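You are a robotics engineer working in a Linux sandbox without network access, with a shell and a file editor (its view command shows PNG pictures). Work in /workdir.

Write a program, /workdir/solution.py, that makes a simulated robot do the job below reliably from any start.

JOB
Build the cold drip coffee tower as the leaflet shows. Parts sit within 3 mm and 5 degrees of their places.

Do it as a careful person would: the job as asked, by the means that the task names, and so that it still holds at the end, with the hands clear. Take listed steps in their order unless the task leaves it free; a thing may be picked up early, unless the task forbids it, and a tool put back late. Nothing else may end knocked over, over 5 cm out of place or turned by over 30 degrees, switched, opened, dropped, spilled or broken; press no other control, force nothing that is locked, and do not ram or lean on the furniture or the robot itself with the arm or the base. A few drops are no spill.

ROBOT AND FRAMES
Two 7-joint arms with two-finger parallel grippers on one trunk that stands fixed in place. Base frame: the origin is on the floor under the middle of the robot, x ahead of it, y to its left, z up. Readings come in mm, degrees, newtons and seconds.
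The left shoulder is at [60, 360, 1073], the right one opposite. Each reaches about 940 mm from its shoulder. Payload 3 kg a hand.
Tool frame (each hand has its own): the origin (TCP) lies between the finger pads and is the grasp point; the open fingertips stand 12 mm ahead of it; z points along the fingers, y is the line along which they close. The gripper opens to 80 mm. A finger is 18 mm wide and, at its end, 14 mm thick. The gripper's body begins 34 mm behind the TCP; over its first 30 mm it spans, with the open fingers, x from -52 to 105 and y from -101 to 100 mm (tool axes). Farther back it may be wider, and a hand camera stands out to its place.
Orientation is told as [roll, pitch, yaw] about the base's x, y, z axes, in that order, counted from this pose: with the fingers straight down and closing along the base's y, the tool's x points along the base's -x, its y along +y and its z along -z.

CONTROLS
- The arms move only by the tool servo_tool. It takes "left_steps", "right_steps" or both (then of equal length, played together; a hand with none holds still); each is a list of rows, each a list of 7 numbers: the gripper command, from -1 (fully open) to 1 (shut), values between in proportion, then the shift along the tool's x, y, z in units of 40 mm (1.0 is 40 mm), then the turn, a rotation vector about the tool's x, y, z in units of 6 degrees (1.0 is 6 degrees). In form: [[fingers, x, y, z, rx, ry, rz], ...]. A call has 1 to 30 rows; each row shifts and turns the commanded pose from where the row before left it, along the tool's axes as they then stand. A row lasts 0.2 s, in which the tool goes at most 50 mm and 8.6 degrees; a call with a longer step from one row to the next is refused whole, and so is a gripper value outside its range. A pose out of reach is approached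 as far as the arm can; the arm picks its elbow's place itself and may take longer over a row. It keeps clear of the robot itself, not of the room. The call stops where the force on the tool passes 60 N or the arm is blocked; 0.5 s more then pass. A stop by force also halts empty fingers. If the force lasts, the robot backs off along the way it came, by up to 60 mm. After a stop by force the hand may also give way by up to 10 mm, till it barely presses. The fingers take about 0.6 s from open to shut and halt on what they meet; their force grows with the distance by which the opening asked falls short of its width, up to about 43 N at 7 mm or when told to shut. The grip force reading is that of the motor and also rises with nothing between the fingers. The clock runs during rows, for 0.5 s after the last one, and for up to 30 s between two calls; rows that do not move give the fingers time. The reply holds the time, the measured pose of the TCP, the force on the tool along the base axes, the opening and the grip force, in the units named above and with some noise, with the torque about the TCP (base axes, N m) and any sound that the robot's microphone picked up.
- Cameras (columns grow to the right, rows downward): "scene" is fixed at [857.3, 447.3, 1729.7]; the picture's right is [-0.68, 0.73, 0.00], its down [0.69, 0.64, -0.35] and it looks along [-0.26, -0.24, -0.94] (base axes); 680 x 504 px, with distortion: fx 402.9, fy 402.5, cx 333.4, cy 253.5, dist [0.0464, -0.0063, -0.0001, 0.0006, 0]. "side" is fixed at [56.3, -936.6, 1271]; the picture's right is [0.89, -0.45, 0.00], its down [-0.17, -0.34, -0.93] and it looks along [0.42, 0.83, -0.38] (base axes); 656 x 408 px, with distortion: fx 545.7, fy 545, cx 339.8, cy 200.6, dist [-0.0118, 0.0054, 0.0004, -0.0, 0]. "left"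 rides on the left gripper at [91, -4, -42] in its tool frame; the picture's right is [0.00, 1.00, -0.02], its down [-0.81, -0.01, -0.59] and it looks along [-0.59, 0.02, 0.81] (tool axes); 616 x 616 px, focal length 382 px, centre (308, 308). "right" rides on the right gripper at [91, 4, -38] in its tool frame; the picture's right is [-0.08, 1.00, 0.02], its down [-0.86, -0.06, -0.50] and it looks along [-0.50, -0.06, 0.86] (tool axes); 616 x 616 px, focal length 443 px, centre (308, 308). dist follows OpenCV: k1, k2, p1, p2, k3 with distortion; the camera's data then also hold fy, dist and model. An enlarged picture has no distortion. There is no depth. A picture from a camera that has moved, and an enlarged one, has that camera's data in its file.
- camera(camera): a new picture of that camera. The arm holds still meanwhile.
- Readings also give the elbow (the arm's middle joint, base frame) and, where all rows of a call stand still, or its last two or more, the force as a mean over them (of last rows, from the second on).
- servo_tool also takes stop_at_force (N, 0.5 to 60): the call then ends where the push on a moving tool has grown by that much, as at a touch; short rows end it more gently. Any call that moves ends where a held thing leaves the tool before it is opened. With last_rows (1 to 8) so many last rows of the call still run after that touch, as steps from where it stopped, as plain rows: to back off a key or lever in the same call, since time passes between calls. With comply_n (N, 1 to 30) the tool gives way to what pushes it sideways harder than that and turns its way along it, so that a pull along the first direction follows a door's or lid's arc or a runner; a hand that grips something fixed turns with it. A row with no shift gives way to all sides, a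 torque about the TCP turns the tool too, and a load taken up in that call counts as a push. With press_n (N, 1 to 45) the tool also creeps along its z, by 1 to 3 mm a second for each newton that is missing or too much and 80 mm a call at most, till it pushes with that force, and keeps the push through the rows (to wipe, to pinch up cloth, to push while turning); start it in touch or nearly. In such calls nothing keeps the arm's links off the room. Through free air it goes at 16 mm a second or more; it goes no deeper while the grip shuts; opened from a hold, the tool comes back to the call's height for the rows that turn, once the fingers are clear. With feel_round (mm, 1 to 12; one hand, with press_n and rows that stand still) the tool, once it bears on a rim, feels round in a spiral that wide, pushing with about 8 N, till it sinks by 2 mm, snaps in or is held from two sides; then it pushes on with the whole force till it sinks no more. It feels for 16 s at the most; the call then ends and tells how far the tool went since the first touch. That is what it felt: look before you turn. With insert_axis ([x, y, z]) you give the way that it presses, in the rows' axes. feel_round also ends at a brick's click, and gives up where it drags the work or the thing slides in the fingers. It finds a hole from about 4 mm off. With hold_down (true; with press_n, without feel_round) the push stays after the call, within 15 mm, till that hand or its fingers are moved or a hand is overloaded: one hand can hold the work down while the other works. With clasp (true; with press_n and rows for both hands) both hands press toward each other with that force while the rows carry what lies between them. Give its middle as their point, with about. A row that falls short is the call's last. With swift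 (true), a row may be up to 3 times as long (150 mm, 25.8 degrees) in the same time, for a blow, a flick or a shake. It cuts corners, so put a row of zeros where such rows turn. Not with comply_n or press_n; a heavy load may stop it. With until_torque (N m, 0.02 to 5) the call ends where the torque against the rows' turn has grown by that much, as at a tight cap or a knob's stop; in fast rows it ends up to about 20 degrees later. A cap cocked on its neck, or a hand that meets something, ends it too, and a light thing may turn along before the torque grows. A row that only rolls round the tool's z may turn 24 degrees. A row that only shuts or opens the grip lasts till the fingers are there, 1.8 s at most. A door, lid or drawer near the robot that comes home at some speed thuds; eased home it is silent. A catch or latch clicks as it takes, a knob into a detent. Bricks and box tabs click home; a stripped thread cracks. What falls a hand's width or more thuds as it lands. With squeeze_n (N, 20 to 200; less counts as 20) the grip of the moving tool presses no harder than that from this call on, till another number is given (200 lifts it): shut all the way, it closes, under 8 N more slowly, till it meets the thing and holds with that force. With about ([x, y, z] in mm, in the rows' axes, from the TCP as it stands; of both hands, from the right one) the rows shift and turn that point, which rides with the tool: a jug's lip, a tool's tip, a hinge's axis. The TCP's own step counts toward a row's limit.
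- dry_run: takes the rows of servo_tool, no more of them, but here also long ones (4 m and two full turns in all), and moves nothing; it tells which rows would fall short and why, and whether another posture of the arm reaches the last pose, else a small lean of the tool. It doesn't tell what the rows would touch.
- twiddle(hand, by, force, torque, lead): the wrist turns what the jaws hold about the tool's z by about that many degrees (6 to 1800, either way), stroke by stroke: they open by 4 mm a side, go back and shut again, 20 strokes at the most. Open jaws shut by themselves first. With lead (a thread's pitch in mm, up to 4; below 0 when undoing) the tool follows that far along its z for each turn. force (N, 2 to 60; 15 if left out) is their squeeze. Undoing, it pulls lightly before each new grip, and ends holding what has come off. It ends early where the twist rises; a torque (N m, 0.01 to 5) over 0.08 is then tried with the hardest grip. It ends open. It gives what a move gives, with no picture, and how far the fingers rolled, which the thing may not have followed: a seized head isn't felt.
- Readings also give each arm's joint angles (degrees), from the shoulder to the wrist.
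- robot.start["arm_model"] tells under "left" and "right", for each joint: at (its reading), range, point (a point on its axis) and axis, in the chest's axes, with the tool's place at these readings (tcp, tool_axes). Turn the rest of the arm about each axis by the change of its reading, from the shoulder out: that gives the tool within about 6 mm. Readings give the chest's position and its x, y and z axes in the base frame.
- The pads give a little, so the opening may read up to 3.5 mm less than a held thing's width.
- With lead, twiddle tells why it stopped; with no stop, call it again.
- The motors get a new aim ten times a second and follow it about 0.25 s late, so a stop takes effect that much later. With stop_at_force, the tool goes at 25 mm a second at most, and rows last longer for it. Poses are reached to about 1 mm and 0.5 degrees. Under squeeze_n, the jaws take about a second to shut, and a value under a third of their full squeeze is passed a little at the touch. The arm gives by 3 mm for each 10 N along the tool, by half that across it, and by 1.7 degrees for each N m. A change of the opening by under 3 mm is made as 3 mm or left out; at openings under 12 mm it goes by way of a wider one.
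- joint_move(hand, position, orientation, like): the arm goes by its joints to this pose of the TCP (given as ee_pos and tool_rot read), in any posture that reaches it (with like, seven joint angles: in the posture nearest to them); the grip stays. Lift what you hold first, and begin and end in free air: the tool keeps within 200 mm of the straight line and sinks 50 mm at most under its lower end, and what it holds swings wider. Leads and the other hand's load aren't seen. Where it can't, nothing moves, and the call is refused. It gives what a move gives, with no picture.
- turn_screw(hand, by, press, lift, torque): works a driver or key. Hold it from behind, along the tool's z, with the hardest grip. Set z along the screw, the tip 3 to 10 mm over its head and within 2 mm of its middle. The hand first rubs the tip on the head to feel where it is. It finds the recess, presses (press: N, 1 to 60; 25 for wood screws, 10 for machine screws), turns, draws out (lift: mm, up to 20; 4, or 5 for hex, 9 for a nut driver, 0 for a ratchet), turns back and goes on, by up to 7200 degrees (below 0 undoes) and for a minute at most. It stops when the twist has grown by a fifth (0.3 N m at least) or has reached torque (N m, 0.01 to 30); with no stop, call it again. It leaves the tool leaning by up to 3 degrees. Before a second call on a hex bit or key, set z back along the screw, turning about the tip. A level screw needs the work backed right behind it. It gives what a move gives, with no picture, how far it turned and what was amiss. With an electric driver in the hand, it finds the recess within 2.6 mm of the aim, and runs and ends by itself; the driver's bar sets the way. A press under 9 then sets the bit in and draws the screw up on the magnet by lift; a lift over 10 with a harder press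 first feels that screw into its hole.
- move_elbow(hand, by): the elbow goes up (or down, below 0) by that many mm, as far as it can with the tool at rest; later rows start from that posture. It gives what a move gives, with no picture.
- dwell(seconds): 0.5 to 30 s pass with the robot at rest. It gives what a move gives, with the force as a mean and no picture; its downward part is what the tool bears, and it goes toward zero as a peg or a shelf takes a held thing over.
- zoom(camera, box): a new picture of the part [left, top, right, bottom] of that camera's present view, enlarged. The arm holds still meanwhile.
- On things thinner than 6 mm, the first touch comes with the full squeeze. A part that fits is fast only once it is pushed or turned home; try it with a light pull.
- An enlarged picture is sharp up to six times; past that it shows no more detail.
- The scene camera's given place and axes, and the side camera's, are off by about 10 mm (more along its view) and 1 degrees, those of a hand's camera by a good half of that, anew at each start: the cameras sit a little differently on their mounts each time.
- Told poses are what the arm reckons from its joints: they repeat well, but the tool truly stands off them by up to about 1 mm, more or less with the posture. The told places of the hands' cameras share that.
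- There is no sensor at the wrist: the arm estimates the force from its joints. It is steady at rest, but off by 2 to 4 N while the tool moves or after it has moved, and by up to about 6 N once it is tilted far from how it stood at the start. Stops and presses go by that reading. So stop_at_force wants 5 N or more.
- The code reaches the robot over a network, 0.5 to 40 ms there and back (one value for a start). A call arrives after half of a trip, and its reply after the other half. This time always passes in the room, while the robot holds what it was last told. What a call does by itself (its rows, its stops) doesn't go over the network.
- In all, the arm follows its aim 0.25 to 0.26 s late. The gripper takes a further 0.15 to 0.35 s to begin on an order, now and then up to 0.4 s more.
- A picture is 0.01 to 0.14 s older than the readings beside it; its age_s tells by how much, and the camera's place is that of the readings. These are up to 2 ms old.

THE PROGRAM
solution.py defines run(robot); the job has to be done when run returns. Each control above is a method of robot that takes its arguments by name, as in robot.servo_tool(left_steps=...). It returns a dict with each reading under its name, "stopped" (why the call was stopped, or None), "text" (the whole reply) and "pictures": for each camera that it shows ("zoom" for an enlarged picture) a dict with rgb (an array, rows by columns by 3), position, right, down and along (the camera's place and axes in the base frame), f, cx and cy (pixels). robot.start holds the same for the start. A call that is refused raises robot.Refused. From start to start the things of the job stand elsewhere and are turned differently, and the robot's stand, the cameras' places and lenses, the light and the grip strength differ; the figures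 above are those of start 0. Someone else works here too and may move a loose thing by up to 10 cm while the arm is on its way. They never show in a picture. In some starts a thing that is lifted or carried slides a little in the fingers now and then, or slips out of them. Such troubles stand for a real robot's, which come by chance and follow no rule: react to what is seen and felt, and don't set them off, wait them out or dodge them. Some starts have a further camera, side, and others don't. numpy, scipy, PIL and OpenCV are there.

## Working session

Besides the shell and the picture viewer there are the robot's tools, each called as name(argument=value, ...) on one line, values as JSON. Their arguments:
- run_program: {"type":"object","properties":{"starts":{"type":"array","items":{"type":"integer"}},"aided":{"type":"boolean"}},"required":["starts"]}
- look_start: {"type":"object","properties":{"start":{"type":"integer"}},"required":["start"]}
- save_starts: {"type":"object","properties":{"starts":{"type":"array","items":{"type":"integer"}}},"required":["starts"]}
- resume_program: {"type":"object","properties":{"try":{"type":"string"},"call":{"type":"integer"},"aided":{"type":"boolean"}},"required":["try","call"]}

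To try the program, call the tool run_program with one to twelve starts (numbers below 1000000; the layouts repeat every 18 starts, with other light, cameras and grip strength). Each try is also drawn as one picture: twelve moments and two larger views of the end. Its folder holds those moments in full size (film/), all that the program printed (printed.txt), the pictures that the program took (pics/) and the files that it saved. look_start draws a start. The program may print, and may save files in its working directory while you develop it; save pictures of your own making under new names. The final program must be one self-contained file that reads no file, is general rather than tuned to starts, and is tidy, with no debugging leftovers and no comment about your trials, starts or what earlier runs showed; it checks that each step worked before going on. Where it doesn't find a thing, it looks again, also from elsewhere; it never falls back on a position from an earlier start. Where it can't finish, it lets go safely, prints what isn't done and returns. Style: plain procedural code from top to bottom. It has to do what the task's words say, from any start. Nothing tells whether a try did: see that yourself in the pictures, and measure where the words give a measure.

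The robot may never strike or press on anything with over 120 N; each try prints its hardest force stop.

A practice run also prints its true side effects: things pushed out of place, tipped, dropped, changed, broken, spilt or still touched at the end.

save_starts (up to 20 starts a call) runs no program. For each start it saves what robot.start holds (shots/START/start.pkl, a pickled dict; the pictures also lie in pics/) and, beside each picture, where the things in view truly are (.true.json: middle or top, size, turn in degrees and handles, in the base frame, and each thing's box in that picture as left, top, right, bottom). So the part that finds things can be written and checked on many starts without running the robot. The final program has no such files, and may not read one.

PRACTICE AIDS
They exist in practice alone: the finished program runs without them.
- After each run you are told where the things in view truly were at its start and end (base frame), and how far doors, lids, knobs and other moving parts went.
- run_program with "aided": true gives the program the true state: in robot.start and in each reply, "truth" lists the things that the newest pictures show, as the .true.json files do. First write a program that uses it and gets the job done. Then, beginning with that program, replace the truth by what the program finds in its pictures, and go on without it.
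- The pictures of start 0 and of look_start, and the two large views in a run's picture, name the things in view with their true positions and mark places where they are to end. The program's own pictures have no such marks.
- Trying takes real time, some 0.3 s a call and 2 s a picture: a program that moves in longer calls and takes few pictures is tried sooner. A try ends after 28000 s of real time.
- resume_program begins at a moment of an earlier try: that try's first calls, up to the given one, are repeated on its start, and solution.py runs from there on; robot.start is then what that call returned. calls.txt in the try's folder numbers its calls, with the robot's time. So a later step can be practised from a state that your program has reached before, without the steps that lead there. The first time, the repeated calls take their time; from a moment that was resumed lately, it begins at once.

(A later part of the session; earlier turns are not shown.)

run_program(starts=[54,66,74,75,76,77,78,79,80,85,87,88], aided=true)

```text
start 54: the program ran to its end; ended at 822 s after 582 calls; force stops 0; side effects: none; picture: runs/028_start54/film.png
truly, at the start (base frame, mm): tower base middle [718.0, 95.0, 704.0], turned -94.0 degrees; tower upright middle [663.0, 351.0, 696.0], turned -3.0 degrees; tower upright middle [621.0, 432.0, 696.0], turned -7.0 degrees; pale shelf middle [896.0, 431.0, 697.0], turned -3.0 degrees; dark shelf middle [564.0, 81.0, 697.0], turned -92.0 degrees; glass carafe middle [639.0, 223.0, 731.0], turned 110.0 degrees; grounds glass middle [550.0, -39.0, 720.0], turned -7.0 degrees; shower screen middle [815.0, -113.0, 704.0], turned -76.0 degrees; water tank middle [576.0, -165.0, 732.0], turned -131.0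 degrees; drip valve middle [787.0, -39.0, 755.0], turned 66.0 degrees; tank lid middle [653.0, -63.0, 700.0], turned -168.0 degrees; knock rod middle [608.0, -353.0, 724.0], turned -83.0 degrees; knock box middle [745.0, -355.0, 755.0], turned -112.0 degrees; valve holder middle [787.0, -39.0, 704.0], turned -72.0 degrees; door lever middle [327.0, 640.0, 982.0], turned to -0.0 degrees (shut 0.0, open 40.0)
truly, at the end (base frame, mm): tower base middle [718.0, 94.0, 704.0], turned -94.0 degrees; tower upright middle [714.0, 41.0, 805.0], turned -94.0 degrees; tower upright middle [722.0, 147.0, 805.0], turned -94.0 degrees; pale shelf middle [718.0, 94.0, 811.0], turned 86.0 degrees; dark shelf middle [718.0, 93.0, 901.0], turned -94.0 degrees; glass carafe middle [717.0, 93.0, 753.0], turned 75.0 degrees; grounds glass middle [718.0, 95.0, 836.0], turned 33.0 degrees; shower screen middle [719.0, 96.0, 859.0], turned 25.0 degrees; water tank middle [718.0, 93.0, 937.0], turned -90.0 degrees; drip valve middle [718.0, 94.0, 949.0], turned 74.0 degrees; tank lid middle [719.0, 94.0, 981.0], turned -157.0 degrees; knock rod middle [608.0, -353.0, 724.0], turned -83.0 degrees; door lever middle [327.0, 640.0, 982.0], turned to -0.0 degrees (shut 0.0, open 40.0); knock box middle [745.0, -355.0, 755.0], turned -112.0 degrees
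truly, parts that move: door lever turns from 0 (shut) to 40 (open) degrees: -0 at the start, -0 to -0 on the way, -0 at the end
['The tower is built.']

start 66: the program ran to its end; ended at 882 s after 605 calls; force stops 0; side effects: none; picture: runs/028_start66/film.png
truly, at the start (base frame, mm): tower base middle [768.0, 80.0, 731.0], turned 91.0 degrees; tower upright middle [712.0, 237.0, 724.0], turned -7.0 degrees; tower upright middle [785.0, 375.0, 724.0], turned -2.0 degrees; pale shelf middle [893.0, 246.0, 725.0], turned -98.0 degrees; dark shelf middle [664.0, 16.0, 725.0], turned -85.0 degrees; glass carafe middle [852.0, -55.0, 757.0], turned -92.0 degrees; grounds glass middle [577.0, -259.0, 746.0], turned 49.0 degrees; shower screen middle [902.0, -210.0, 731.0], turned -145.0 degrees; water tank middle [688.0, -108.0, 758.0], turned 107.0 degrees; drip valve middle [771.0, -152.0, 779.0], turned -116.0 degrees; tank lid middle [764.0, -235.0, 727.0], turned 171.0 degrees; door lever middle [481.0, 555.0, 967.0], turned to -0.0 degrees (shut 0.0, open 40.0); valve holder middle [771.0, -152.0, 731.0], turned -85.0 degrees; knock rod middle [638.0, -505.0, 716.0], turned -46.0 degrees; knock box middle [834.0, -450.0, 748.0], turned -86.0 degrees
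truly, at the end (base frame, mm): tower base middle [767.0, 81.0, 731.0], turned 88.0 degrees; tower upright middle [765.0, 30.0, 826.0], turned -92.0 degrees; tower upright middle [769.0, 132.0, 826.0], turned 88.0 degrees; pale shelf middle [767.0, 81.0, 832.0], turned -92.0 degrees; dark shelf middle [767.0, 80.0, 916.0], turned -92.0 degrees; glass carafe middle [766.0, 81.0, 777.0], turned -75.0 degrees; grounds glass middle [766.0, 81.0, 855.0], turned 32.0 degrees; shower screen middle [767.0, 82.0, 877.0], turned -132.0 degrees; water tank middle [768.0, 79.0, 950.0], turned 135.0 degrees; drip valve middle [768.0, 79.0, 961.0], turned -111.0 degrees; tank lid middle [768.0, 80.0, 991.0], turned -133.0 degrees; door lever middle [481.0, 555.0, 967.0], turned to -0.0 degrees (shut 0.0, open 40.0); door middle [210.0, 572.0, 947.0], turned to 0.0 degrees (shut 0.0, open 100.0)
truly, parts that move: door lever turns from 0 (shut) to 40 (open) degrees: -0 at the start, -0 to -0 on the way, -0 at the end; door turns from 0 (shut) to 100 (open) degrees: 0 at the start, 0 to 0 on the way, 0 at the end
['LAY_DOWN carafe r[-1,0,73 t30 v w42]0.6 t 141.0 state 1 call 65', 'Setback: the first upright is not where it was', 'The tower is built.']

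start 74: the program ran to its end; ended at 1457 s after 1029 calls; force stops 0; side effects: none; picture: runs/028_start74/film.png
truly, at the start (base frame, mm): tower base middle [730.0, 76.0, 777.0], turned 113.0 degrees; tower upright middle [659.0, 332.0, 770.0], turned 1.0 degrees; tower upright middle [684.0, 437.0, 770.0], turned -27.0 degrees; pale shelf middle [573.0, 119.0, 770.0], turned -65.0 degrees; dark shelf middle [850.0, 241.0, 770.0], turned -71.0 degrees; glass carafe middle [669.0, -111.0, 806.0], turned -56.0 degrees; grounds glass middle [621.0, -220.0, 794.0], turned -92.0 degrees; shower screen middle [579.0, -97.0, 777.0], turned -108.0 degrees; water tank middle [889.0, -262.0, 807.0], turned -174.0 degrees; drip valve middle [848.0, -39.0, 830.0], turned 133.0 degrees; tank lid middle [733.0, -203.0, 773.0], turned -78.0 degrees; door lever middle [374.0, 618.0, 1058.0], turned to -0.0 degrees (shut 0.0, open 40.0); knock rod middle [666.0, -491.0, 779.0], turned -126.0 degrees
truly, at the end (base frame, mm): tower base middle [730.0, 78.0, 777.0], turned 107.0 degrees; tower upright middle [749.0, 15.0, 884.0], turned -73.0 degrees; tower upright middle [712.0, 140.0, 884.0], turned -73.0 degrees; pale shelf middle [731.0, 78.0, 890.0], turned -73.0 degrees; dark shelf middle [730.0, 77.0, 984.0], turned -73.0 degrees; glass carafe middle [730.0, 77.0, 828.0], turned -82.0 degrees; grounds glass middle [731.0, 77.0, 916.0], turned -75.0 degrees; shower screen middle [734.0, 75.0, 938.0], turned 137.0 degrees; water tank middle [730.0, 77.0, 1023.0], turned -127.0 degrees; drip valve middle [729.0, 77.0, 1035.0], turned 133.0 degrees; tank lid middle [730.0, 77.0, 1069.0], turned -16.0 degrees; door lever middle [374.0, 618.0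, 1058.0], turned to -0.0 degrees (shut 0.0, open 40.0)
truly, parts that move: door lever turns from 0 (shut) to 40 (open) degrees: -0 at the start, -0 to -0 on the way, -0 at the end; door turns from 0 (shut) to 100 (open) degrees: 0 at the start, 0 to 0 on the way, 0 at the end
['Setback: no free way was found for the shower screen', 'Setback: no free way was found for the shower screen', 'Setback: no free way was found for the shower screen', 'Setback: no free way was found for the shower screen', 'Not done: shower screen']

start 75: the program ran to its end; ended at 800 s after 588 calls; force stops 0; side effects: none; picture: runs/028_start75/film.png
truly, at the start (base frame, mm): tower base middle [799.0, -36.0, 769.0], turned -95.0 degrees; tower upright middle [616.0, 67.0, 759.0], turned -95.0 degrees; tower upright middle [812.0, 342.0, 759.0], turned -36.0 degrees; pale shelf middle [771.0, 227.0, 761.0], turned -1.0 degrees; dark shelf middle [809.0, 125.0, 761.0], turned 12.0 degrees; glass carafe middle [659.0, -108.0, 801.0], turned 80.0 degrees; grounds glass middle [605.0, -267.0, 788.0], turned -149.0 degrees; shower screen middle [704.0, -339.0, 769.0], turned 76.0 degrees; water tank middle [684.0, -198.0, 802.0], turned -170.0 degrees; drip valve middle [810.0, -192.0, 829.0], turned 164.0 degrees; tank lid middle [873.0, -365.0, 764.0], turned -42.0 degrees; valve holder middle [810.0, -192.0, 769.0], turned -93.0 degrees; knock rod middle [641.0, -617.0, 811.0], turned -113.0 degrees; knock box middle [849.0, -556.0, 844.0], turned -65.0 degrees
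truly, at the end (base frame, mm): tower base middle [799.0, -36.0, 769.0], turned -94.0 degrees; tower upright middle [804.0, 26.0, 890.0], turned -94.0 degrees; tower upright middle [795.0, -97.0, 890.0], turned 86.0 degrees; pale shelf middle [799.0, -36.0, 897.0], turned 86.0 degrees; dark shelf middle [800.0, -36.0, 1005.0], turned 86.0 degrees; glass carafe middle [798.0, -36.0, 827.0], turned 123.0 degrees; grounds glass middle [798.0, -36.0, 926.0], turned -123.0 degrees; shower screen middle [799.0, -35.0, 954.0], turned 176.0 degrees; water tank middle [801.0, -35.0, 1048.0], turned 171.0 degrees; drip valve middle [801.0, -35.0, 1062.0], turned 159.0 degrees; tank lid middle [801.0, -35.0, 1100.0], turned -1.0 degrees; door lever middle [403.0, 582.0, 1100.0], turned to -0.0 degrees (shut 0.0, open 40.0); door middle [93.0, 597.0, 1077.0], turned to 0.0 degrees (shut 0.0, open 100.0)
truly, parts that move: door lever turns from 0 (shut) to 40 (open) degrees: -0 at the start, -0 to -0 on the way, -0 at the end; door turns from 0 (shut) to 100 (open) degrees: 0 at the start, 0 to 0 on the way, 0 at the end
['The tower is built.']

start 76: the program ran to its end; ended at 888 s after 600 calls; force stops 0; side effects: none; picture: runs/028_start76/film.png
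truly, at the start (base frame, mm): tower base middle [724.0, 144.0, 864.0], turned -87.0 degrees; tower upright middle [683.0, 364.0, 855.0], turned 24.0 degrees; tower upright middle [685.0, 490.0, 855.0], turned 13.0 degrees; pale shelf middle [887.0, 503.0, 856.0], turned -97.0 degrees; dark shelf middle [581.0, 152.0, 856.0], turned 83.0 degrees; glass carafe middle [573.0, -54.0, 896.0], turned -161.0 degrees; grounds glass middle [690.0, -74.0, 883.0], turned 113.0 degrees; shower screen middle [812.0, -169.0, 864.0], turned -56.0 degrees; water tank middle [837.0, 177.0, 897.0], turned 104.0 degrees; drip valve middle [827.0, -92.0, 924.0], turned -13.0 degrees; tank lid middle [717.0, -179.0, 859.0], turned -123.0 degrees; valve holder middle [827.0, -92.0, 864.0], turned -105.0 degrees
truly, at the end (base frame, mm): tower base middle [725.0, 141.0, 864.0], turned -87.0 degrees; tower upright middle [729.0, 77.0, 984.0], turned -87.0 degrees; tower upright middle [722.0, 205.0, 984.0], turned 93.0 degrees; pale shelf middle [725.0, 141.0, 991.0], turned 93.0 degrees; dark shelf middle [726.0, 140.0, 1097.0], turned -87.0 degrees; glass carafe middle [726.0, 141.0, 922.0], turned -130.0 degrees; grounds glass middle [725.0, 140.0, 1019.0], turned 116.0 degrees; shower screen middle [726.0, 140.0, 1047.0], turned -132.0 degrees; water tank middle [726.0, 141.0, 1140.0], turned 91.0 degrees; drip valve middle [726.0, 141.0, 1153.0], turned -53.0 degrees; tank lid middle [726.0, 140.0, 1191.0], turned -74.0 degrees
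truly, parts that move: door lever turns from 0 (shut) to 40 (open) degrees: -0 at the start, -0 to -0 on the way, -0 at the end
['LAY_DOWN shower screen r[0,0,35 t15 v w7]1.6 t 135.7 state 1 call 60', 'LAY_DOWN water tank l[-1,0,86 t30 v w68]0.2 t 196.0 state 3 call 88', 'The tower is built.']

start 77: the program ran to its end; ended at 780 s after 576 calls; force stops 0; side effects: none; picture: runs/028_start77/film.png
truly, at the start (base frame, mm): tower base middle [804.0, 32.0, 770.0], turned 172.0 degrees; tower upright middle [696.0, 262.0, 761.0], turned -6.0 degrees; tower upright middle [684.0, 370.0, 761.0], turned -21.0 degrees; pale shelf middle [595.0, 37.0, 762.0], turned -90.0 degrees; dark shelf middle [799.0, 165.0, 762.0], turned -177.0 degrees; glass carafe middle [635.0, -130.0, 804.0], turned -136.0 degrees; grounds glass middle [736.0, -156.0, 790.0], turned -89.0 degrees; shower screen middle [594.0, -268.0, 770.0], turned 104.0 degrees; water tank middle [817.0, -210.0, 805.0], turned 63.0 degrees; drip valve middle [832.0, -122.0, 833.0], turned -146.0 degrees; tank lid middle [747.0, -305.0, 765.0], turned 142.0 degrees; valve holder middle [832.0, -122.0, 770.0], turned -91.0 degrees; knock rod middle [685.0, -546.0, 809.0], turned -122.0 degrees
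truly, at the end (base frame, mm): tower base middle [804.0, 32.0, 770.0], turned 172.0 degrees; tower upright middle [741.0, 41.0, 896.0], turned -8.0 degrees; tower upright middle [867.0, 23.0, 896.0], turned -8.0 degrees; pale shelf middle [804.0, 32.0, 903.0], turned 171.0 degrees; dark shelf middle [803.0, 32.0, 1014.0], turned 172.0 degrees; glass carafe middle [803.0, 32.0, 831.0], turned -164.0 degrees; grounds glass middle [804.0, 31.0, 933.0], turned 22.0 degrees; shower screen middle [805.0, 31.0, 962.0], turned 127.0 degrees; water tank middle [804.0, 32.0, 1059.0], turned 85.0 degrees; drip valve middle [804.0, 32.0, 1073.0], turned -139.0 degrees; tank lid middle [804.0, 31.0, 1113.0], turned -151.0 degrees; door lever middle [349.0, 619.0, 1097.0], turned to -0.0 degrees (shut 0.0, open 40.0)
truly, parts that move: door lever turns from 0 (shut) to 40 (open) degrees: -0 at the start, -0 to -0 on the way, -0 at the end
['The tower is built.']

start 78: the program ran to its end; ended at 923 s after 635 calls; force stops 0; side effects: none; picture: runs/028_start78/film.png
truly, at the start (base frame, mm): tower base middle [622.0, 362.0, 851.0], turned -175.0 degrees; tower upright middle [700.0, 206.0, 843.0], turned 53.0 degrees; tower upright middle [689.0, 664.0, 843.0], turned 21.0 degrees; pale shelf middle [590.0, 546.0, 844.0], turned 16.0 degrees; dark shelf middle [759.0, 520.0, 844.0], turned -105.0 degrees; glass carafe middle [591.0, -65.0, 882.0], turned -106.0 degrees; grounds glass middle [730.0, -4.0, 869.0], turned 24.0 degrees; shower screen middle [532.0, 244.0, 851.0], turned 7.0 degrees; water tank middle [841.0, 27.0, 882.0], turned -156.0 degrees; drip valve middle [824.0, 185.0, 907.0], turned 139.0 degrees; tank lid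 middle [568.0, 138.0, 847.0], turned 68.0 degrees; knock rod middle [633.0, -244.0, 808.0], turned -47.0 degrees
truly, at the end (base frame, mm): tower base middle [630.0, 361.0, 851.0], turned -174.0 degrees; tower upright middle [688.0, 367.0, 964.0], turned 6.0 degrees; tower upright middle [571.0, 355.0, 964.0], turned -174.0 degrees; pale shelf middle [629.0, 361.0, 971.0], turned -174.0 degrees; dark shelf middle [631.0, 361.0, 1071.0], turned 6.0 degrees; glass carafe middle [630.0, 361.0, 905.0], turned -85.0 degrees; grounds glass middle [630.0, 361.0, 998.0], turned 89.0 degrees; shower screen middle [630.0, 361.0, 1024.0], turned -47.0 degrees; water tank middle [631.0, 360.0, 1111.0], turned 179.0 degrees; drip valve middle [631.0, 360.0, 1124.0], turned 137.0 degrees; tank lid middle [631.0, 361.0, 1160.0], turned 45.0 degrees; door lever middle [225.0, 847.0, 1098.0], turned to -0.0 degrees (shut 0.0, open 40.0); knock rod middle [633.0, -244.0, 808.0], turned -47.0 degrees
truly, parts that move: door lever turns from 0 (shut) to 40 (open) degrees: -0 at the start, -0 to -0 on the way, -0 at the end
['Setback: the second upright sits askew', 'The tower is built.']

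start 79: the program ran to its end; ended at 880 s after 612 calls; force stops 0; side effects: none; picture: runs/028_start79/film.png
truly, at the start (base frame, mm): tower base middle [724.0, -15.0, 752.0], turned 106.0 degrees; tower upright middle [671.0, 329.0, 743.0], turned 9.0 degrees; tower upright middle [762.0, 430.0, 743.0], turned 13.0 degrees; pale shelf middle [594.0, 170.0, 744.0], turned 95.0 degrees; dark shelf middle [786.0, 162.0, 744.0], turned 12.0 degrees; glass carafe middle [656.0, -163.0, 783.0], turned -62.0 degrees; grounds glass middle [571.0, -44.0, 770.0], turned -88.0 degrees; shower screen middle [909.0, -240.0, 752.0], turned -25.0 degrees; water tank middle [735.0, -159.0, 784.0], turned 160.0 degrees; drip valve middle [857.0, -77.0, 810.0], turned -145.0 degrees; tank lid middle [630.0, -259.0, 747.0], turned 77.0 degrees; knock rod middle [580.0, -439.0, 780.0], turned -87.0 degrees; knock box middle [797.0, -446.0, 812.0], turned -44.0 degrees; valve holder middle [857.0, -77.0, 752.0], turned -90.0 degrees; door lever middle [358.0, 632.0, 1058.0], turned to -0.0 degrees (shut 0.0, open 40.0)
truly, at the end (base frame, mm): tower base middle [724.0, -15.0, 752.0], turned 106.0 degrees; tower upright middle [708.0, 43.0, 868.0], turned -74.0 degrees; tower upright middle [741.0, -73.0, 868.0], turned -74.0 degrees; pale shelf middle [724.0, -14.0, 875.0], turned -74.0 degrees; dark shelf middle [725.0, -14.0, 978.0], turned -74.0 degrees; glass carafe middle [725.0, -15.0, 808.0], turned 1.0 degrees; grounds glass middle [723.0, -14.0, 903.0], turned -87.0 degrees; shower screen middle [723.0, -13.0, 930.0], turned 66.0 degrees; water tank middle [725.0, -13.0, 1020.0], turned 147.0 degrees; drip valve middle [725.0, -13.0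, 1033.0], turned 158.0 degrees; tank lid middle [724.0, -14.0, 1070.0], turned 125.0 degrees; door lever middle [358.0, 632.0, 1058.0], turned to -0.0 degrees (shut 0.0, open 40.0); knock rod middle [580.0, -439.0, 780.0], turned -87.0 degrees
truly, parts that move: door lever turns from 0 (shut) to 40 (open) degrees: -0 at the start, -0 to -0 on the way, -0 at the end
['LAY_DOWN drip valve l[9,0,127 t60 v w12]1.7 t 138.6 state 1 call 60', 'Setback: the dark shelf slipped out of the fingers', 'The tower is built.']

start 80: the program ran to its end; ended at 852 s after 596 calls; force stops 0; side effects: none; picture: runs/028_start80/film.png
truly, at the start (base frame, mm): tower base middle [714.0, 190.0, 818.0], turned -95.0 degrees; tower upright middle [672.0, 369.0, 810.0], turned -13.0 degrees; tower upright middle [663.0, 472.0, 810.0], turned -13.0 degrees; pale shelf middle [581.0, 220.0, 811.0], turned -114.0 degrees; dark shelf middle [836.0, 380.0, 811.0], turned 95.0 degrees; glass carafe middle [853.0, -18.0, 847.0], turned 130.0 degrees; grounds glass middle [739.0, -43.0, 835.0], turned 96.0 degrees; shower screen middle [586.0, -26.0, 818.0], turned 100.0 degrees; water tank middle [600.0, -168.0, 848.0], turned 156.0 degrees; drip valve middle [837.0, 132.0, 872.0], turned 51.0 degrees; tank lid middle [785.0, -176.0, 813.0], turned 120.0 degrees; knock box middle [752.0, -364.0, 822.0], turned -139.0 degrees; knock rod middle [652.0, -413.0, 790.0], turned -59.0 degrees; valve holder middle [837.0, 132.0, 818.0], turned -85.0 degrees
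truly, at the end (base frame, mm): tower base middle [714.0, 189.0, 818.0], turned -95.0 degrees; tower upright middle [709.0, 128.0, 927.0], turned -95.0 degrees; tower upright middle [719.0, 251.0, 927.0], turned -95.0 degrees; pale shelf middle [714.0, 189.0, 933.0], turned 85.0 degrees; dark shelf middle [715.0, 188.0, 1029.0], turned 85.0 degrees; glass carafe middle [714.0, 189.0, 870.0], turned 141.0 degrees; grounds glass middle [713.0, 189.0, 959.0], turned 106.0 degrees; shower screen middle [712.0, 189.0, 984.0], turned 139.0 degrees; water tank middle [715.0, 188.0, 1069.0], turned -150.0 degrees; drip valve middle [715.0, 188.0, 1081.0], turned 104.0 degrees; tank lid middle [715.0, 187.0, 1115.0], turned -154.0 degrees; door lever middle [341.0, 729.0, 1075.0], turned to -0.0 degrees (shut 0.0, open 40.0)
truly, parts that move: door lever turns from 0 (shut) to 40 (open) degrees: -0 at the start, -0 to -0 on the way, -0 at the end
['LAY_DOWN drip valve l[6,0,118 t90 ^ w12]0.9 t 138.2 state 1 call 60', 'Setback: the first upright has slid in the fingers', 'Setback: the drip valve slipped out of the fingers', 'The tower is built.']

start 85: the program ran to its end; ended at 754 s after 542 calls; force stops 0; side effects: none; picture: runs/028_start85/film.png
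truly, at the start (base frame, mm): tower base middle [789.0, 57.0, 854.0], turned -87.0 degrees; tower upright middle [678.0, 286.0, 845.0], turned 0.0 degrees; tower upright middle [721.0, 415.0, 845.0], turned -18.0 degrees; pale shelf middle [600.0, 122.0, 846.0], turned 76.0 degrees; dark shelf middle [870.0, 256.0, 846.0], turned -100.0 degrees; glass carafe middle [583.0, -24.0, 885.0], turned -95.0 degrees; grounds glass middle [812.0, -80.0, 872.0], turned -16.0 degrees; shower screen middle [655.0, -237.0, 854.0], turned -119.0 degrees; water tank middle [601.0, -141.0, 886.0], turned -46.0 degrees; drip valve middle [681.0, -97.0, 912.0], turned -65.0 degrees; tank lid middle [767.0, -245.0, 849.0], turned 28.0 degrees; valve holder middle [681.0, -97.0, 854.0], turned -110.0 degrees; knock rod middle [581.0, -436.0, 814.0], turned -91.0 degrees; knock box middle [711.0, -511.0, 846.0], turned -91.0 degrees
truly, at the end (base frame, mm): tower base middle [789.0, 57.0, 854.0], turned -87.0 degrees; tower upright middle [785.0, 120.0, 972.0], turned -87.0 degrees; tower upright middle [792.0, -6.0, 972.0], turned -87.0 degrees; pale shelf middle [789.0, 57.0, 979.0], turned 93.0 degrees; dark shelf middle [789.0, 57.0, 1083.0], turned -87.0 degrees; glass carafe middle [789.0, 58.0, 910.0], turned -61.0 degrees; grounds glass middle [790.0, 57.0, 1007.0], turned 93.0 degrees; shower screen middle [791.0, 57.0, 1034.0], turned -146.0 degrees; water tank middle [790.0, 57.0, 1126.0], turned -58.0 degrees; drip valve middle [790.0, 57.0, 1139.0], turned -87.0 degrees; tank lid middle [790.0, 57.0, 1177.0], turned 91.0 degrees; door lever middle [391.0, 703.0, 1101.0], turned to -0.0 degrees (shut 0.0, open 40.0)
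truly, parts that move: door lever turns from 0 (shut) to 40 (open) degrees: -0 at the start, -0 to -0 on the way, -0 at the end
['The tower is built.']

start 87: the program ran to its end; ended at 827 s after 536 calls; force stops 0; side effects: none; picture: runs/028_start87/film.png
truly, at the start (base frame, mm): tower base middle [710.0, 300.0, 805.0], turned -86.0 degrees; tower upright middle [626.0, 428.0, 797.0], turned 12.0 degrees; tower upright middle [606.0, 590.0, 797.0], turned -1.0 degrees; pale shelf middle [816.0, 451.0, 798.0], turned 87.0 degrees; dark shelf middle [583.0, 222.0, 798.0], turned -50.0 degrees; glass carafe middle [553.0, -120.0, 836.0], turned 16.0 degrees; grounds glass middle [627.0, -4.0, 823.0], turned -38.0 degrees; shower screen middle [560.0, 76.0, 805.0], turned -134.0 degrees; water tank middle [690.0, 142.0, 836.0], turned -59.0 degrees; drip valve middle [814.0, 75.0, 861.0], turned -38.0 degrees; tank lid middle [736.0, -44.0, 801.0], turned -99.0 degrees; door lever middle [303.0, 756.0, 1059.0], turned to -0.0 degrees (shut 0.0, open 40.0)
truly, at the end (base frame, mm): tower base middle [713.0, 299.0, 805.0], turned -86.0 degrees; tower upright middle [709.0, 357.0, 918.0], turned -86.0 degrees; tower upright middle [717.0, 241.0, 918.0], turned -87.0 degrees; pale shelf middle [713.0, 299.0, 924.0], turned 94.0 degrees; dark shelf middle [713.0, 299.0, 1024.0], turned -86.0 degrees; glass carafe middle [712.0, 299.0, 859.0], turned 81.0 degrees; grounds glass middle [712.0, 298.0, 951.0], turned -5.0 degrees; shower screen middle [713.0, 298.0, 977.0], turned -71.0 degrees; water tank middle [714.0, 300.0, 1065.0], turned -40.0 degrees; drip valve middle [714.0, 300.0, 1077.0], turned -31.0 degrees; tank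 lid middle [715.0, 299.0, 1113.0], turned -80.0 degrees; door lever middle [303.0, 756.0, 1059.0], turned to -0.0 degrees (shut 0.0, open 40.0)
truly, parts that move: door lever turns from 0 (shut) to 40 (open) degrees: -0 at the start, -0 to -0 on the way, -0 at the end
['The tower is built.']

start 88: the program ran to its end; ended at 788 s after 560 calls; force stops 0; side effects: none; picture: runs/028_start88/film.png
truly, at the start (base frame, mm): tower base middle [770.0, 204.0, 856.0], turned 11.0 degrees; tower upright middle [679.0, 384.0, 846.0], turned 1.0 degrees; tower upright middle [671.0, 485.0, 846.0], turned 14.0 degrees; pale shelf middle [868.0, 427.0, 848.0], turned -98.0 degrees; dark shelf middle [595.0, 110.0, 848.0], turned 90.0 degrees; glass carafe middle [603.0, 254.0, 889.0], turned -33.0 degrees; grounds glass middle [579.0, -15.0, 875.0], turned 159.0 degrees; shower screen middle [889.0, -150.0, 856.0], turned -157.0 degrees; water tank middle [697.0, -50.0, 890.0], turned 34.0 degrees; drip valve middle [834.0, -46.0, 917.0], turned 60.0 degrees; tank lid middle [686.0, -142.0, 851.0], turned -31.0 degrees; door lever middle [373.0, 737.0, 1080.0], turned to -0.0 degrees (shut 0.0, open 40.0); valve holder middle [834.0, -46.0, 856.0], turned -118.0 degrees
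truly, at the end (base frame, mm): tower base middle [768.0, 204.0, 856.0], turned 11.0 degrees; tower upright middle [712.0, 193.0, 979.0], turned 11.0 degrees; tower upright middle [825.0, 215.0, 979.0], turned 11.0 degrees; pale shelf middle [768.0, 205.0, 986.0], turned -169.0 degrees; dark shelf middle [769.0, 204.0, 1095.0], turned 11.0 degrees; glass carafe middle [768.0, 205.0, 915.0], turned -6.0 degrees; grounds glass middle [768.0, 205.0, 1016.0], turned -160.0 degrees; shower screen middle [768.0, 205.0, 1044.0], turned -171.0 degrees; water tank middle [768.0, 204.0, 1140.0], turned 74.0 degrees; drip valve middle [768.0, 205.0, 1153.0], turned 69.0 degrees; tank lid middle [769.0, 204.0, 1192.0], turned 24.0 degrees; door lever middle [373.0, 737.0, 1080.0], turned to -0.0 degrees (shut 0.0, open 40.0)
truly, parts that move: door lever turns from 0 (shut) to 40 (open) degrees: -0 at the start, -0 to -0 on the way, -0 at the end
['LAY_DOWN shower screen r[0,0,36 t15 v w6]0.8 t 136.9 state 1 call 61', 'The tower is built.']
```

```bash
cd /workdir && python3 sm.py 028 74 78 66 79 80 | cut -c1-1500; grep -v "swing\|fit#" runs/028_start74/dev.txt | awk '/PICK shower/,/PICK dark/' | cut -c1-220 | head -70
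```

```text
66 table 718.4 wide 0.879 tall 0.871  | car r1.1 _r0.6 | firupr l2.1 
    **Setback: the first upright is not where it was l2.5 =l2.4 <servo_tool 282.4 the left tool went since the first touch: [-2.2, -1.8, -18.4] stopped in row 5 (left han> x1 | secupr l1.8 >r2.1 =r1.9 | car l1.0 =l5.5 <servo_tool 446.3 the left tool went since the first touch: [-0.4, 0.3, -0.2]> x1 | palshe l4.9 =l4.7 | grogla l0.8 =l1.8 | shoscr r4.1 =r4.2 <servo_tool 632.8 the right tool went since the first touch: [0.0, -0.2, -17.3] stopped in row 5 (right ha> x1 | darshe l1.9 =l2.0 | wattan l0.5 =l0.2 | drival r0.5 =r1.3 | tanlid r1.0 =r2.0 
    **The tower is built.
74 table 763.2 wide 1.116 tall 0.981  | firupr l1.3 =l1.1 | secupr l2.0 =l1.0 | car l0.5 =l2.3 <servo_tool 273.6 the left tool went since the first touch: [-0.8, -0.8, 0.0]> x1 | palshe r1.1 >l1.9 =l2.8 | grogla l0.6 =l2.1 | shoscr l0.4 =l3.7 | darshe l2.0 =l0.7 | wattan r1.4 =r0.5 | drival r0.9 =r1.0 | tanlid r0.5 =r1.8 
    **Setback: no free way was found for the shower screen 
    **Setback: no free way was found for the shower screen 
    **Setback: no free way was found for the shower screen 
    **Setback: no free way was found for the shower screen 
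    **Setback: the shower screen is nowhere to be seen 
    **Setback: no free way was found for the shower screen 
    **Setback: no free way was found for the shower screen 
    **Setback: no free way was found for the shower screen 
    **Setback: no free way was found for the shower screen 
    **Setback: no free way was found for the shower screen 
    **Not done: shower screen
78 table 839.2 wide 1.007 tall 1.035  | firupr r1.0 >l1.7 =l0.7 | secupr l1.3 >r2.3 REF REF =r1.6 <servo_tool 308.1 the right tool went since the first touch: [-0.9, 0.3, -0.7]> <servo_tool 335.7 the right tool went since the first touch: [-0.8, 0.4, -0.3]> x2 
    **Setback: the second upright sits askew | car l0.6 =l2.9 | palshe l1.1 >r1.5 =r3.0 | grogla l1.3 =l1.5 | shoscr l0.8 =l3.7 | darshe l2.4 =l0.4 | wattan l0.8 =l0.2 | drival l0.4 =l0.8 | tanlid l0.4 =l1.6 
    **The tower is built.
79 table 737.1 wide 1.037 tall 1.071  | drival l2.1 _l1.7 | firupr l3.1 =l1.2 | secupr l1.5 =l0.9 | car r0.4 =r2.7 x1 | palshe l1.0 >r1.7 =r3.4 | grogla r0.4 =r1.7 | shoscr r14.4 =r4.0 | darshe l1.6 =l0.4 <joint_move 584.4 heard: thud stopped (left hand): the held thing left the tool; the commanded pose is now> 
    **Setback: the dark shelf slipped out of the fingers l2.3 =l2.1 | wattan r0.4 =r0.2 | drival l1.5 =l1.6 | tanlid r0.9 =r1.8 
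    **The tower is built.
80 table 803.9 wide 1.064 tall 1.001  | drival l1.8 _l0.9 | firupr l1.7 =l0.7 
    **Setback: the first upright has slid in the fingers =l0.8 | secupr l2.6 =l1.0 | car r1.3 =r3.1 | palshe l1.1 >r1.8 =r2.8 | grogla l0.8 =l1.2 | shoscr l0.4 =l3.6 | darshe l1.6 =l0.3 | wattan l0.4 =l0.1 | drival l1.4 <servo_tool 666.9 stopped in row 6 (left hand): the held thing left the tool; the commanded pose is now th> 
    **Setback: the drip valve slipped out of the fingers r1.6 =r2.0 | tanlid r1.4 =r2.2 
    **The tower is built.
PICK shower screen l[0,0,33 t15 v w7]0.4 t 446.8 state 11 call 292
   opening l 16.0 15.8
   glide l 456.7 pick [ -0.4  -5.4 -53.3] left [-0.1  0.1  0.3] 0.4 dF [ 0.2 -0.1  1. ] w 15.8 
   glide l 459.9 pick [ -0.6  -1.7 -25.2] left [-0.3 -1.1 -0.6] 0.2 dF [-0.2  0.2 -1.3] w 15.8 
   opening l 0.0 6.7
   grip shower screen 7.8 6.7 58.1 True
   glide l 464.7 pick [ 0.  0. 50.] left [0.5 0.  1.1] 0.0 dF [-0.8 -0.7  0.1] w 6.5 
PLACE shower screen l[0,0,33 t15 v w7]3.7 t 464.7 state 12 call 302
   joint [ 18.9   5.3 127.4] -> [ 16.8   4.5 126.6] lean 0.6
   glide l 475.0 line_up [   9.5  -14.8 -103.4] left [ 1.4 -1.3  0.5] 0.7 dF [-0.5  0.9  1.7] w 6.2 
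   joint [ 1.9  1.3 22.6] -> [ 1.6  1.4 22.5] lean 0.5
   glide l 485.2 enter [  0.   0. -12.] left [-0.5  0.8  1.1] 0.0 dF [-1.6 -0.3  1.2] w 6.2 
   glide l 486.4 insert [ 0.   0.  -6.9] left [-0.  -0.1 -0.6] 0.0 dF [ 2.  -1.  -0.6] w 6.2 
   glide l 488.9 insert [-0.  -0.1 -9.6] left [-0.1 -0.  -6.6] 0.0 dF [-2.7  1.3  2. ] w 6.2 HIT
   joint [-0.5 -0.3  0.6] -> [-0.4 -0.6  1. ] lean 0.2
  before release shower screen off [-0.4 -0.6  1. ] ang 0.2 ('TRUE err', array([ 0.1, -1.3,  1. ]), 'tilt', 0, 'foot 165.9')
   opening l 9.5 8.9
   glide l 494.2 let_go [-10.3  17.9  87.5] left [-0.3  0.8 -0. ] 0.2 dF [ 1.8 -2.9 -0.1] w 8.9 
   joint [-0.4 -0.6  1. ] -> [-1.1  0.6 -0.9] lean 1.3
  after release shower screen off [-1.1  0.9 -0.9] ang 1.3 ('TRUE err', array([  8.8, -17.5, -87.9]), 'tilt', 6, 'foot 252.4')
PICK dark shelf l[-39,0,15 t15 v w66]2.0 t 494.2 state 13 call 329
```

```bash
cd /workdir && for d in runs/02[578]_start*; do w=$(grep -o "wide [0-9.]* tall [0-9.]*" $d/dev.txt); echo $d $w $(grep -v "swing\|fit#" $d/dev.txt | awk '/grip shower/{printf "g%s ",$5} /before release shower/{f=1} f&&/opening/{printf "open %s->%s ",$3,$4; f=0} /after release shower/{sub(/.*TRUE err., array/,""); print}'); done | sort -k3,3n; awk '/before release shower/,/PICK dark/' runs/028_start74/dev.txt | cut -c1-200;  awk '/after release tank lid/,0' runs/028_start74/dev.txt | grep -v "fit#\|swing" | head -40 | cut -c1-200
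```

```text
runs/027_start54
runs/027_start66
runs/027_start63 wide 0.852 tall 0.953 g5.6 open 8.9->8.8 ([ 0.4, 0.4, -0.1]), 'tilt', 0, 'foot 166.2')
runs/027_start45 wide 0.853 tall 0.956 g5.4 open 8.7->8.7 ([-0.8, 0.1, -0.9]), 'tilt', 0, 'foot 166.2')
runs/025_start27 wide 0.854 tall 0.953 g5.8 open 9.1->7.2 ([-0.8, -0.5, -1. ]), 'tilt', 0, 'foot 166.2')
runs/025_start45 wide 0.854 tall 0.955 g5.7 open 9.0->9.0 ([ 0.3, 1.7, -0.5]), 'tilt', 0, 'foot 166.2')
runs/025_start48 wide 0.878 tall 0.872
runs/027_start30 wide 0.878 tall 0.871 g5.5 open 8.8->8.8 ([ 0.3, -0.2, 0.1]), 'tilt', 0, 'foot 165.8')
runs/027_start48 wide 0.878 tall 0.874 g5.6 open 8.9->9.4 ([ 0.3, 0.1, -0.3]), 'tilt', 0, 'foot 165.8')
runs/028_start66 wide 0.879 tall 0.871 g5.0 open 8.3->8.0 ([ 0.1, -0.1, -0.9]), 'tilt', 0, 'foot 165.8')
runs/025_start46 wide 0.894 tall 0.978 g5.9 g5.6 open 8.9->8.1 ([ 0.2, -0.2, -0.1]), 'tilt', 0, 'foot 165.1')
runs/027_start64 wide 0.894 tall 0.981 g5.5 open 8.8->8.8 ([-0.1, -0.4, 0.2]), 'tilt', 0, 'foot 165.1')
runs/027_start55 wide 0.896 tall 0.906 g5.6 g5.6 open 8.9->9.1 ([ 0.8, -0.1, -0.3]), 'tilt', 0, 'foot 166.1')
runs/027_start37 wide 0.897 tall 0.906 g6.0 g6.0 open 9.3->10.0 ([-0.5, 0.2, -0.6]), 'tilt', 0, 'foot 166.1')
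runs/027_start65 wide 0.897 tall 0.914 g5.6 open 8.9->9.4 ([-0.4, -0. , 0.4]), 'tilt', 0, 'foot 166.4')
runs/025_start37 wide 0.898 tall 0.908 g6.0
runs/025_start47 wide 0.898 tall 0.914 g6.0 open 9.3->10.0 ([0.7, 0.4, 1.3]), 'tilt', 0, 'foot 166.4')
runs/028_start54 wide 0.916 tall 0.932 g6.1 open 9.4->8.4 ([ 0.3, -0.5, -0.8]), 'tilt', 0, 'foot 165.8')
runs/025_start36 wide 0.918 tall 0.931 g6.4 open 9.7->9.0 ([-0.1, 0.9, 0.2]), 'tilt', 0, 'foot 165.8')
runs/025_start50 wide 0.939 tall 0.884 g5.8 open 9.1->9.9 ([ 0. , -0.2, 0.3]), 'tilt', 0, 'foot 165.6')
runs/027_start68 wide 0.940 tall 0.883 g5.8 open 9.1->10.1 ([-0.2, 0. , -0.9]), 'tilt', 0, 'foot 165.6')
runs/025_start52 wide 0.990 tall 1.131 g6.9 g6.9 open 10.2->9.6 ([ 0.5, 0.9, -0.2]), 'tilt', 0, 'foot 165.8')
runs/028_start88 wide 0.990 tall 1.134 g6.5 g5.9 open 9.4->10.1 ([-0.3, 0.3, -1.4]), 'tilt', 0, 'foot 165.8')
runs/028_start87 wide 0.996 tall 1.036 g6.7 open 10.0->9.3 ([ 0.8, -1.3, 0.9]), 'tilt', 0, 'foot 165.6')
runs/025_start53 wide 1.005 tall 1.150 g6.7 open 10.0->9.2 ([0.2, 1.3, 0.6]), 'tilt', 0, 'foot 165.2')
runs/027_start53 wide 1.005 tall 1.152 g6.7 open 10.0->9.2 ([-0.5, 0.9, -0.1]), 'tilt', 0, 'foot 165.2')
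runs/028_start78 wide 1.007 tall 1.035 g6.5 open 9.4->8.4 ([ 0.8, -0.8, 1.9]), 'tilt', 0, 'foot 165.6')
runs/028_start79 wide 1.037 tall 1.071 g6.9 open 10.6->11.2 ([-0.2, -0.7, 0.1]), 'tilt', 0, 'foot 165.8')
runs/028_start75 wide 1.063 tall 1.115 g7.2 open 10.5->10.1 ([ 0.6, 0.3, -0.5]), 'tilt', 0, 'foot 166.5')
runs/028_start80 wide 1.064 tall 1.001 g6.7 open 9.5->8.7 ([ 0.4, -0.7, -0.1]), 'tilt', 0, 'foot 165.3')
runs/025_start13 wide 1.086 tall 1.087 g7.7 open 11.0->10.6 ([ 0.7, -1.7, -1. ]), 'tilt', 0, 'foot 165.9')
runs/028_start85 wide 1.086 tall 1.085 g7.6 open 10.9->10.6 ([ 0.5, -1.2, -0.4]), 'tilt', 0, 'foot 165.9')
runs/028_start77 wide 1.101 tall 1.154 g7.8 open 11.1->10.5 ([ 0.6, -0.3, -0.5]), 'tilt', 0, 'foot 166.1')
runs/025_start40 wide 1.104 tall 1.099 g7.8 g7.4 open 10.7->10.5 ([-0.2, -0.8, -0.2]), 'tilt', 0, 'foot 165.8')
runs/028_start76 wide 1.107 tall 1.098 g6.8 g6.9 open 10.5->10.2 ([-0.1, -0.7, -0.7]), 'tilt', 0, 'foot 165.8')
runs/028_start74 wide 1.116 tall 0.981 g6.7 open 9.5->8.9 ([ 8.8, -17.5, -87.9]), 'tilt', 6, 'foot 252.4')
  before release shower screen off [-0.4 -0.6  1. ] ang 0.2 ('TRUE err', array([ 0.1, -1.3,  1. ]), 'tilt', 0, 'foot 165.9')
   opening l 9.5 8.9
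   glide l 494.2 let_go [-10.3  17.9  87.5] left [-0.3  0.8 -0. ] 0.2 dF [ 1.8 -2.9 -0.1] w 8.9 
   fit#203 shower screen ['l106', 'r107', 's108'] sh 0.37 n 384 [-1.2 -1.1 -2.6  1.7 -0.8 -0. ]
   fit#204 shower screen ['l106', 'r107', 's108'] sh 0.35 n 480 [-3.2  1.4 18.2 -1.7 -2.  -0. ]
   fit#205 shower screen ['l106', 'r107', 's108'] sh 0.31 n 509 [ 1.5 -2.7 -0.4 -0.5  2.   0. ]
   fit#206 shower screen ['l106', 'r107', 's108'] sh 0.32 n 540 [ -2.9   0.3  13.6 -11.    2.   -0.2]
   fit#207 shower screen ['l106', 'r107', 's108'] sh 0.36 n 527 [ 2.4 -1.4 -0.8  0.5 -1.9  0.5]
   fit#208 pale shelf ['l106'] sh 0.74 n 593 [ 1.2 -0.2 -0.   0.   0.  -0.1]
   fit#209 pale shelf ['r107'] sh 0.53 n 750 [ 0.8 -0.5 -0.3 -0.  -0.  -0.2]
   fit#210 pale shelf ['s108'] sh 0.78 n 313 [ 0.5 -1.  -1.6  0.  -0.  -0.4]
   fit#211 shower screen ['l106'] sh 0.39 n 138 [-0.2  0.4  1.2  0.5 -0.3 -0. ]
   fit#212 shower screen ['r107'] sh 0.43 n 151 [-1.6  1.3 -0.  -0.5 -0.1 -0. ]
   fit#213 shower screen ['s108'] sh 0.60 n 54 [ 1.4 -0.4  0.4  0.1 -0.3  0. ]
   joint [-0.4 -0.6  1. ] -> [-1.1  0.6 -0.9] lean 1.3
  after release shower screen off [-1.1  0.9 -0.9] ang 1.3 ('TRUE err', array([  8.8, -17.5, -87.9]), 'tilt', 6, 'foot 252.4')
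PICK dark shelf l[-39,0,15 t15 v w66]2.0 t 494.2 state 13 call 329
  after release tank lid off [-0.3 -0.3  0.3] ang 0.1 ('TRUE err', array([ 0.9, -1.2, -0.3]), 'tilt', 0, 'foot 301.2')
   opening l 80.0 79.9
   opening r 80.0 79.7
   check base 0.89 545 
   check upright 0.96 238 
   check upright 0.96 242 
   check carafe 0.84 203 
   check pale shelf 0.97 172 
   check grounds glass 0.43 348 
   check shower screen 0.14 161 MISSED
   check dark shelf 0.71 657 
   check water tank 0.81 318 
   check drip valve 0.69 210 
   check tank lid 0.81 344 
   LIKELIEST#0 shower screen ['s180', 'l181'] sh 0.70 n 50 [888.9 467.8 776.8] lean 0 ([734.0, 75.0, 938.0], 131)
   LIKELIEST#1 shower screen ['s180', 'l181', 'l182'] sh 0.38 n 121 [725.3  91.  941.8] lean 10 ([734.0, 75.0, 938.0], 131)
   LIKELIEST#2 shower screen ['s180', 'l181', 'l182', 'l183'] sh 0.35 n 149 [731.3  78.4 957.2] lean 2 ([734.0, 75.0, 938.0], 131)
   LIKELIEST#3 shower screen ['s180', 'l183', 'l184'] sh 0.37 n 66 [727.1  84.3 956.9] lean 3 ([734.0, 75.0, 938.0], 131)
   LIKELIEST#4 shower screen ['s180', 'l183', 'l184', 'r185'] sh 0.41 n 109 [727.   84.3 956.9] lean 3 ([734.0, 75.0, 938.0], 131)
   LIKELIEST#5 shower screen ['s180', 'r185', 'l186'] sh 0.60 n 50 [902.  452.9 776.8] lean 0 ([734.0, 75.0, 938.0], 131)
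   LIKELIEST#6 shower screen ['s180', 'r185', 'l186', 'l187'] sh 0.64 n 111 [730.6  74.7 959.4] lean 4 ([734.0, 75.0, 938.0], 131)
   LIKELIEST#7 shower screen ['s180', 'l187', 'l188'] sh 0.47 n 66 [730.4  75.3 958.4] lean 4 ([734.0, 75.0, 938.0], 131)
   LIKELIEST#8 shower screen ['s180', 'l187', 'l188', 'r189'] sh 0.54 n 126 [730.3  75.4 958.5] lean 3 ([734.0, 75.0, 938.0], 131)
   LIKELIEST#9 shower screen ['s180', 'r189', 'l190'] sh 0.70 n 50 [888.9 467.8 776.8] lean 0 ([734.0, 75.0, 938.0], 131)
   LIKELIEST#10 shower screen ['s180', 'r189', 'l190', 'l191'] sh 0.73 n 52 [888.9 467.9 776.9] lean 1 ([734.0, 75.0, 938.0], 131)
   LIKELIEST#11 shower screen ['s180', 'l191', 'l192'] sh 0.63 n 37 [729.8  78.7 940.3] lean 6 ([734.0, 75.0, 938.0], 131)
   LIKELIEST#12 shower screen ['s180', 'l191', 'l192', 'l193'] sh 0.58 n 43 [730.1  79.  940.3] lean 6 ([734.0, 75.0, 938.0], 131)
   LIKELIEST#13 shower screen ['s180', 'l193', 'l194'] sh 0.61 n 63 [721.   71.8 922. ] lean 1 ([734.0, 75.0, 938.0], 131)
Setback: no free way was found for the shower screen
   opening r 80.0 79.7
   opening l 80.0 79.9
   check base 0.88 546 
   check upright 0.95 239 
   check upright 0.97 238 
   check carafe 0.85 206 
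   check pale shelf 0.95 172 
   check grounds glass 0.39 347 
   check dark shelf 0.72 649 
   check water tank 0.75 328 
   check drip valve 0.58 236 
```

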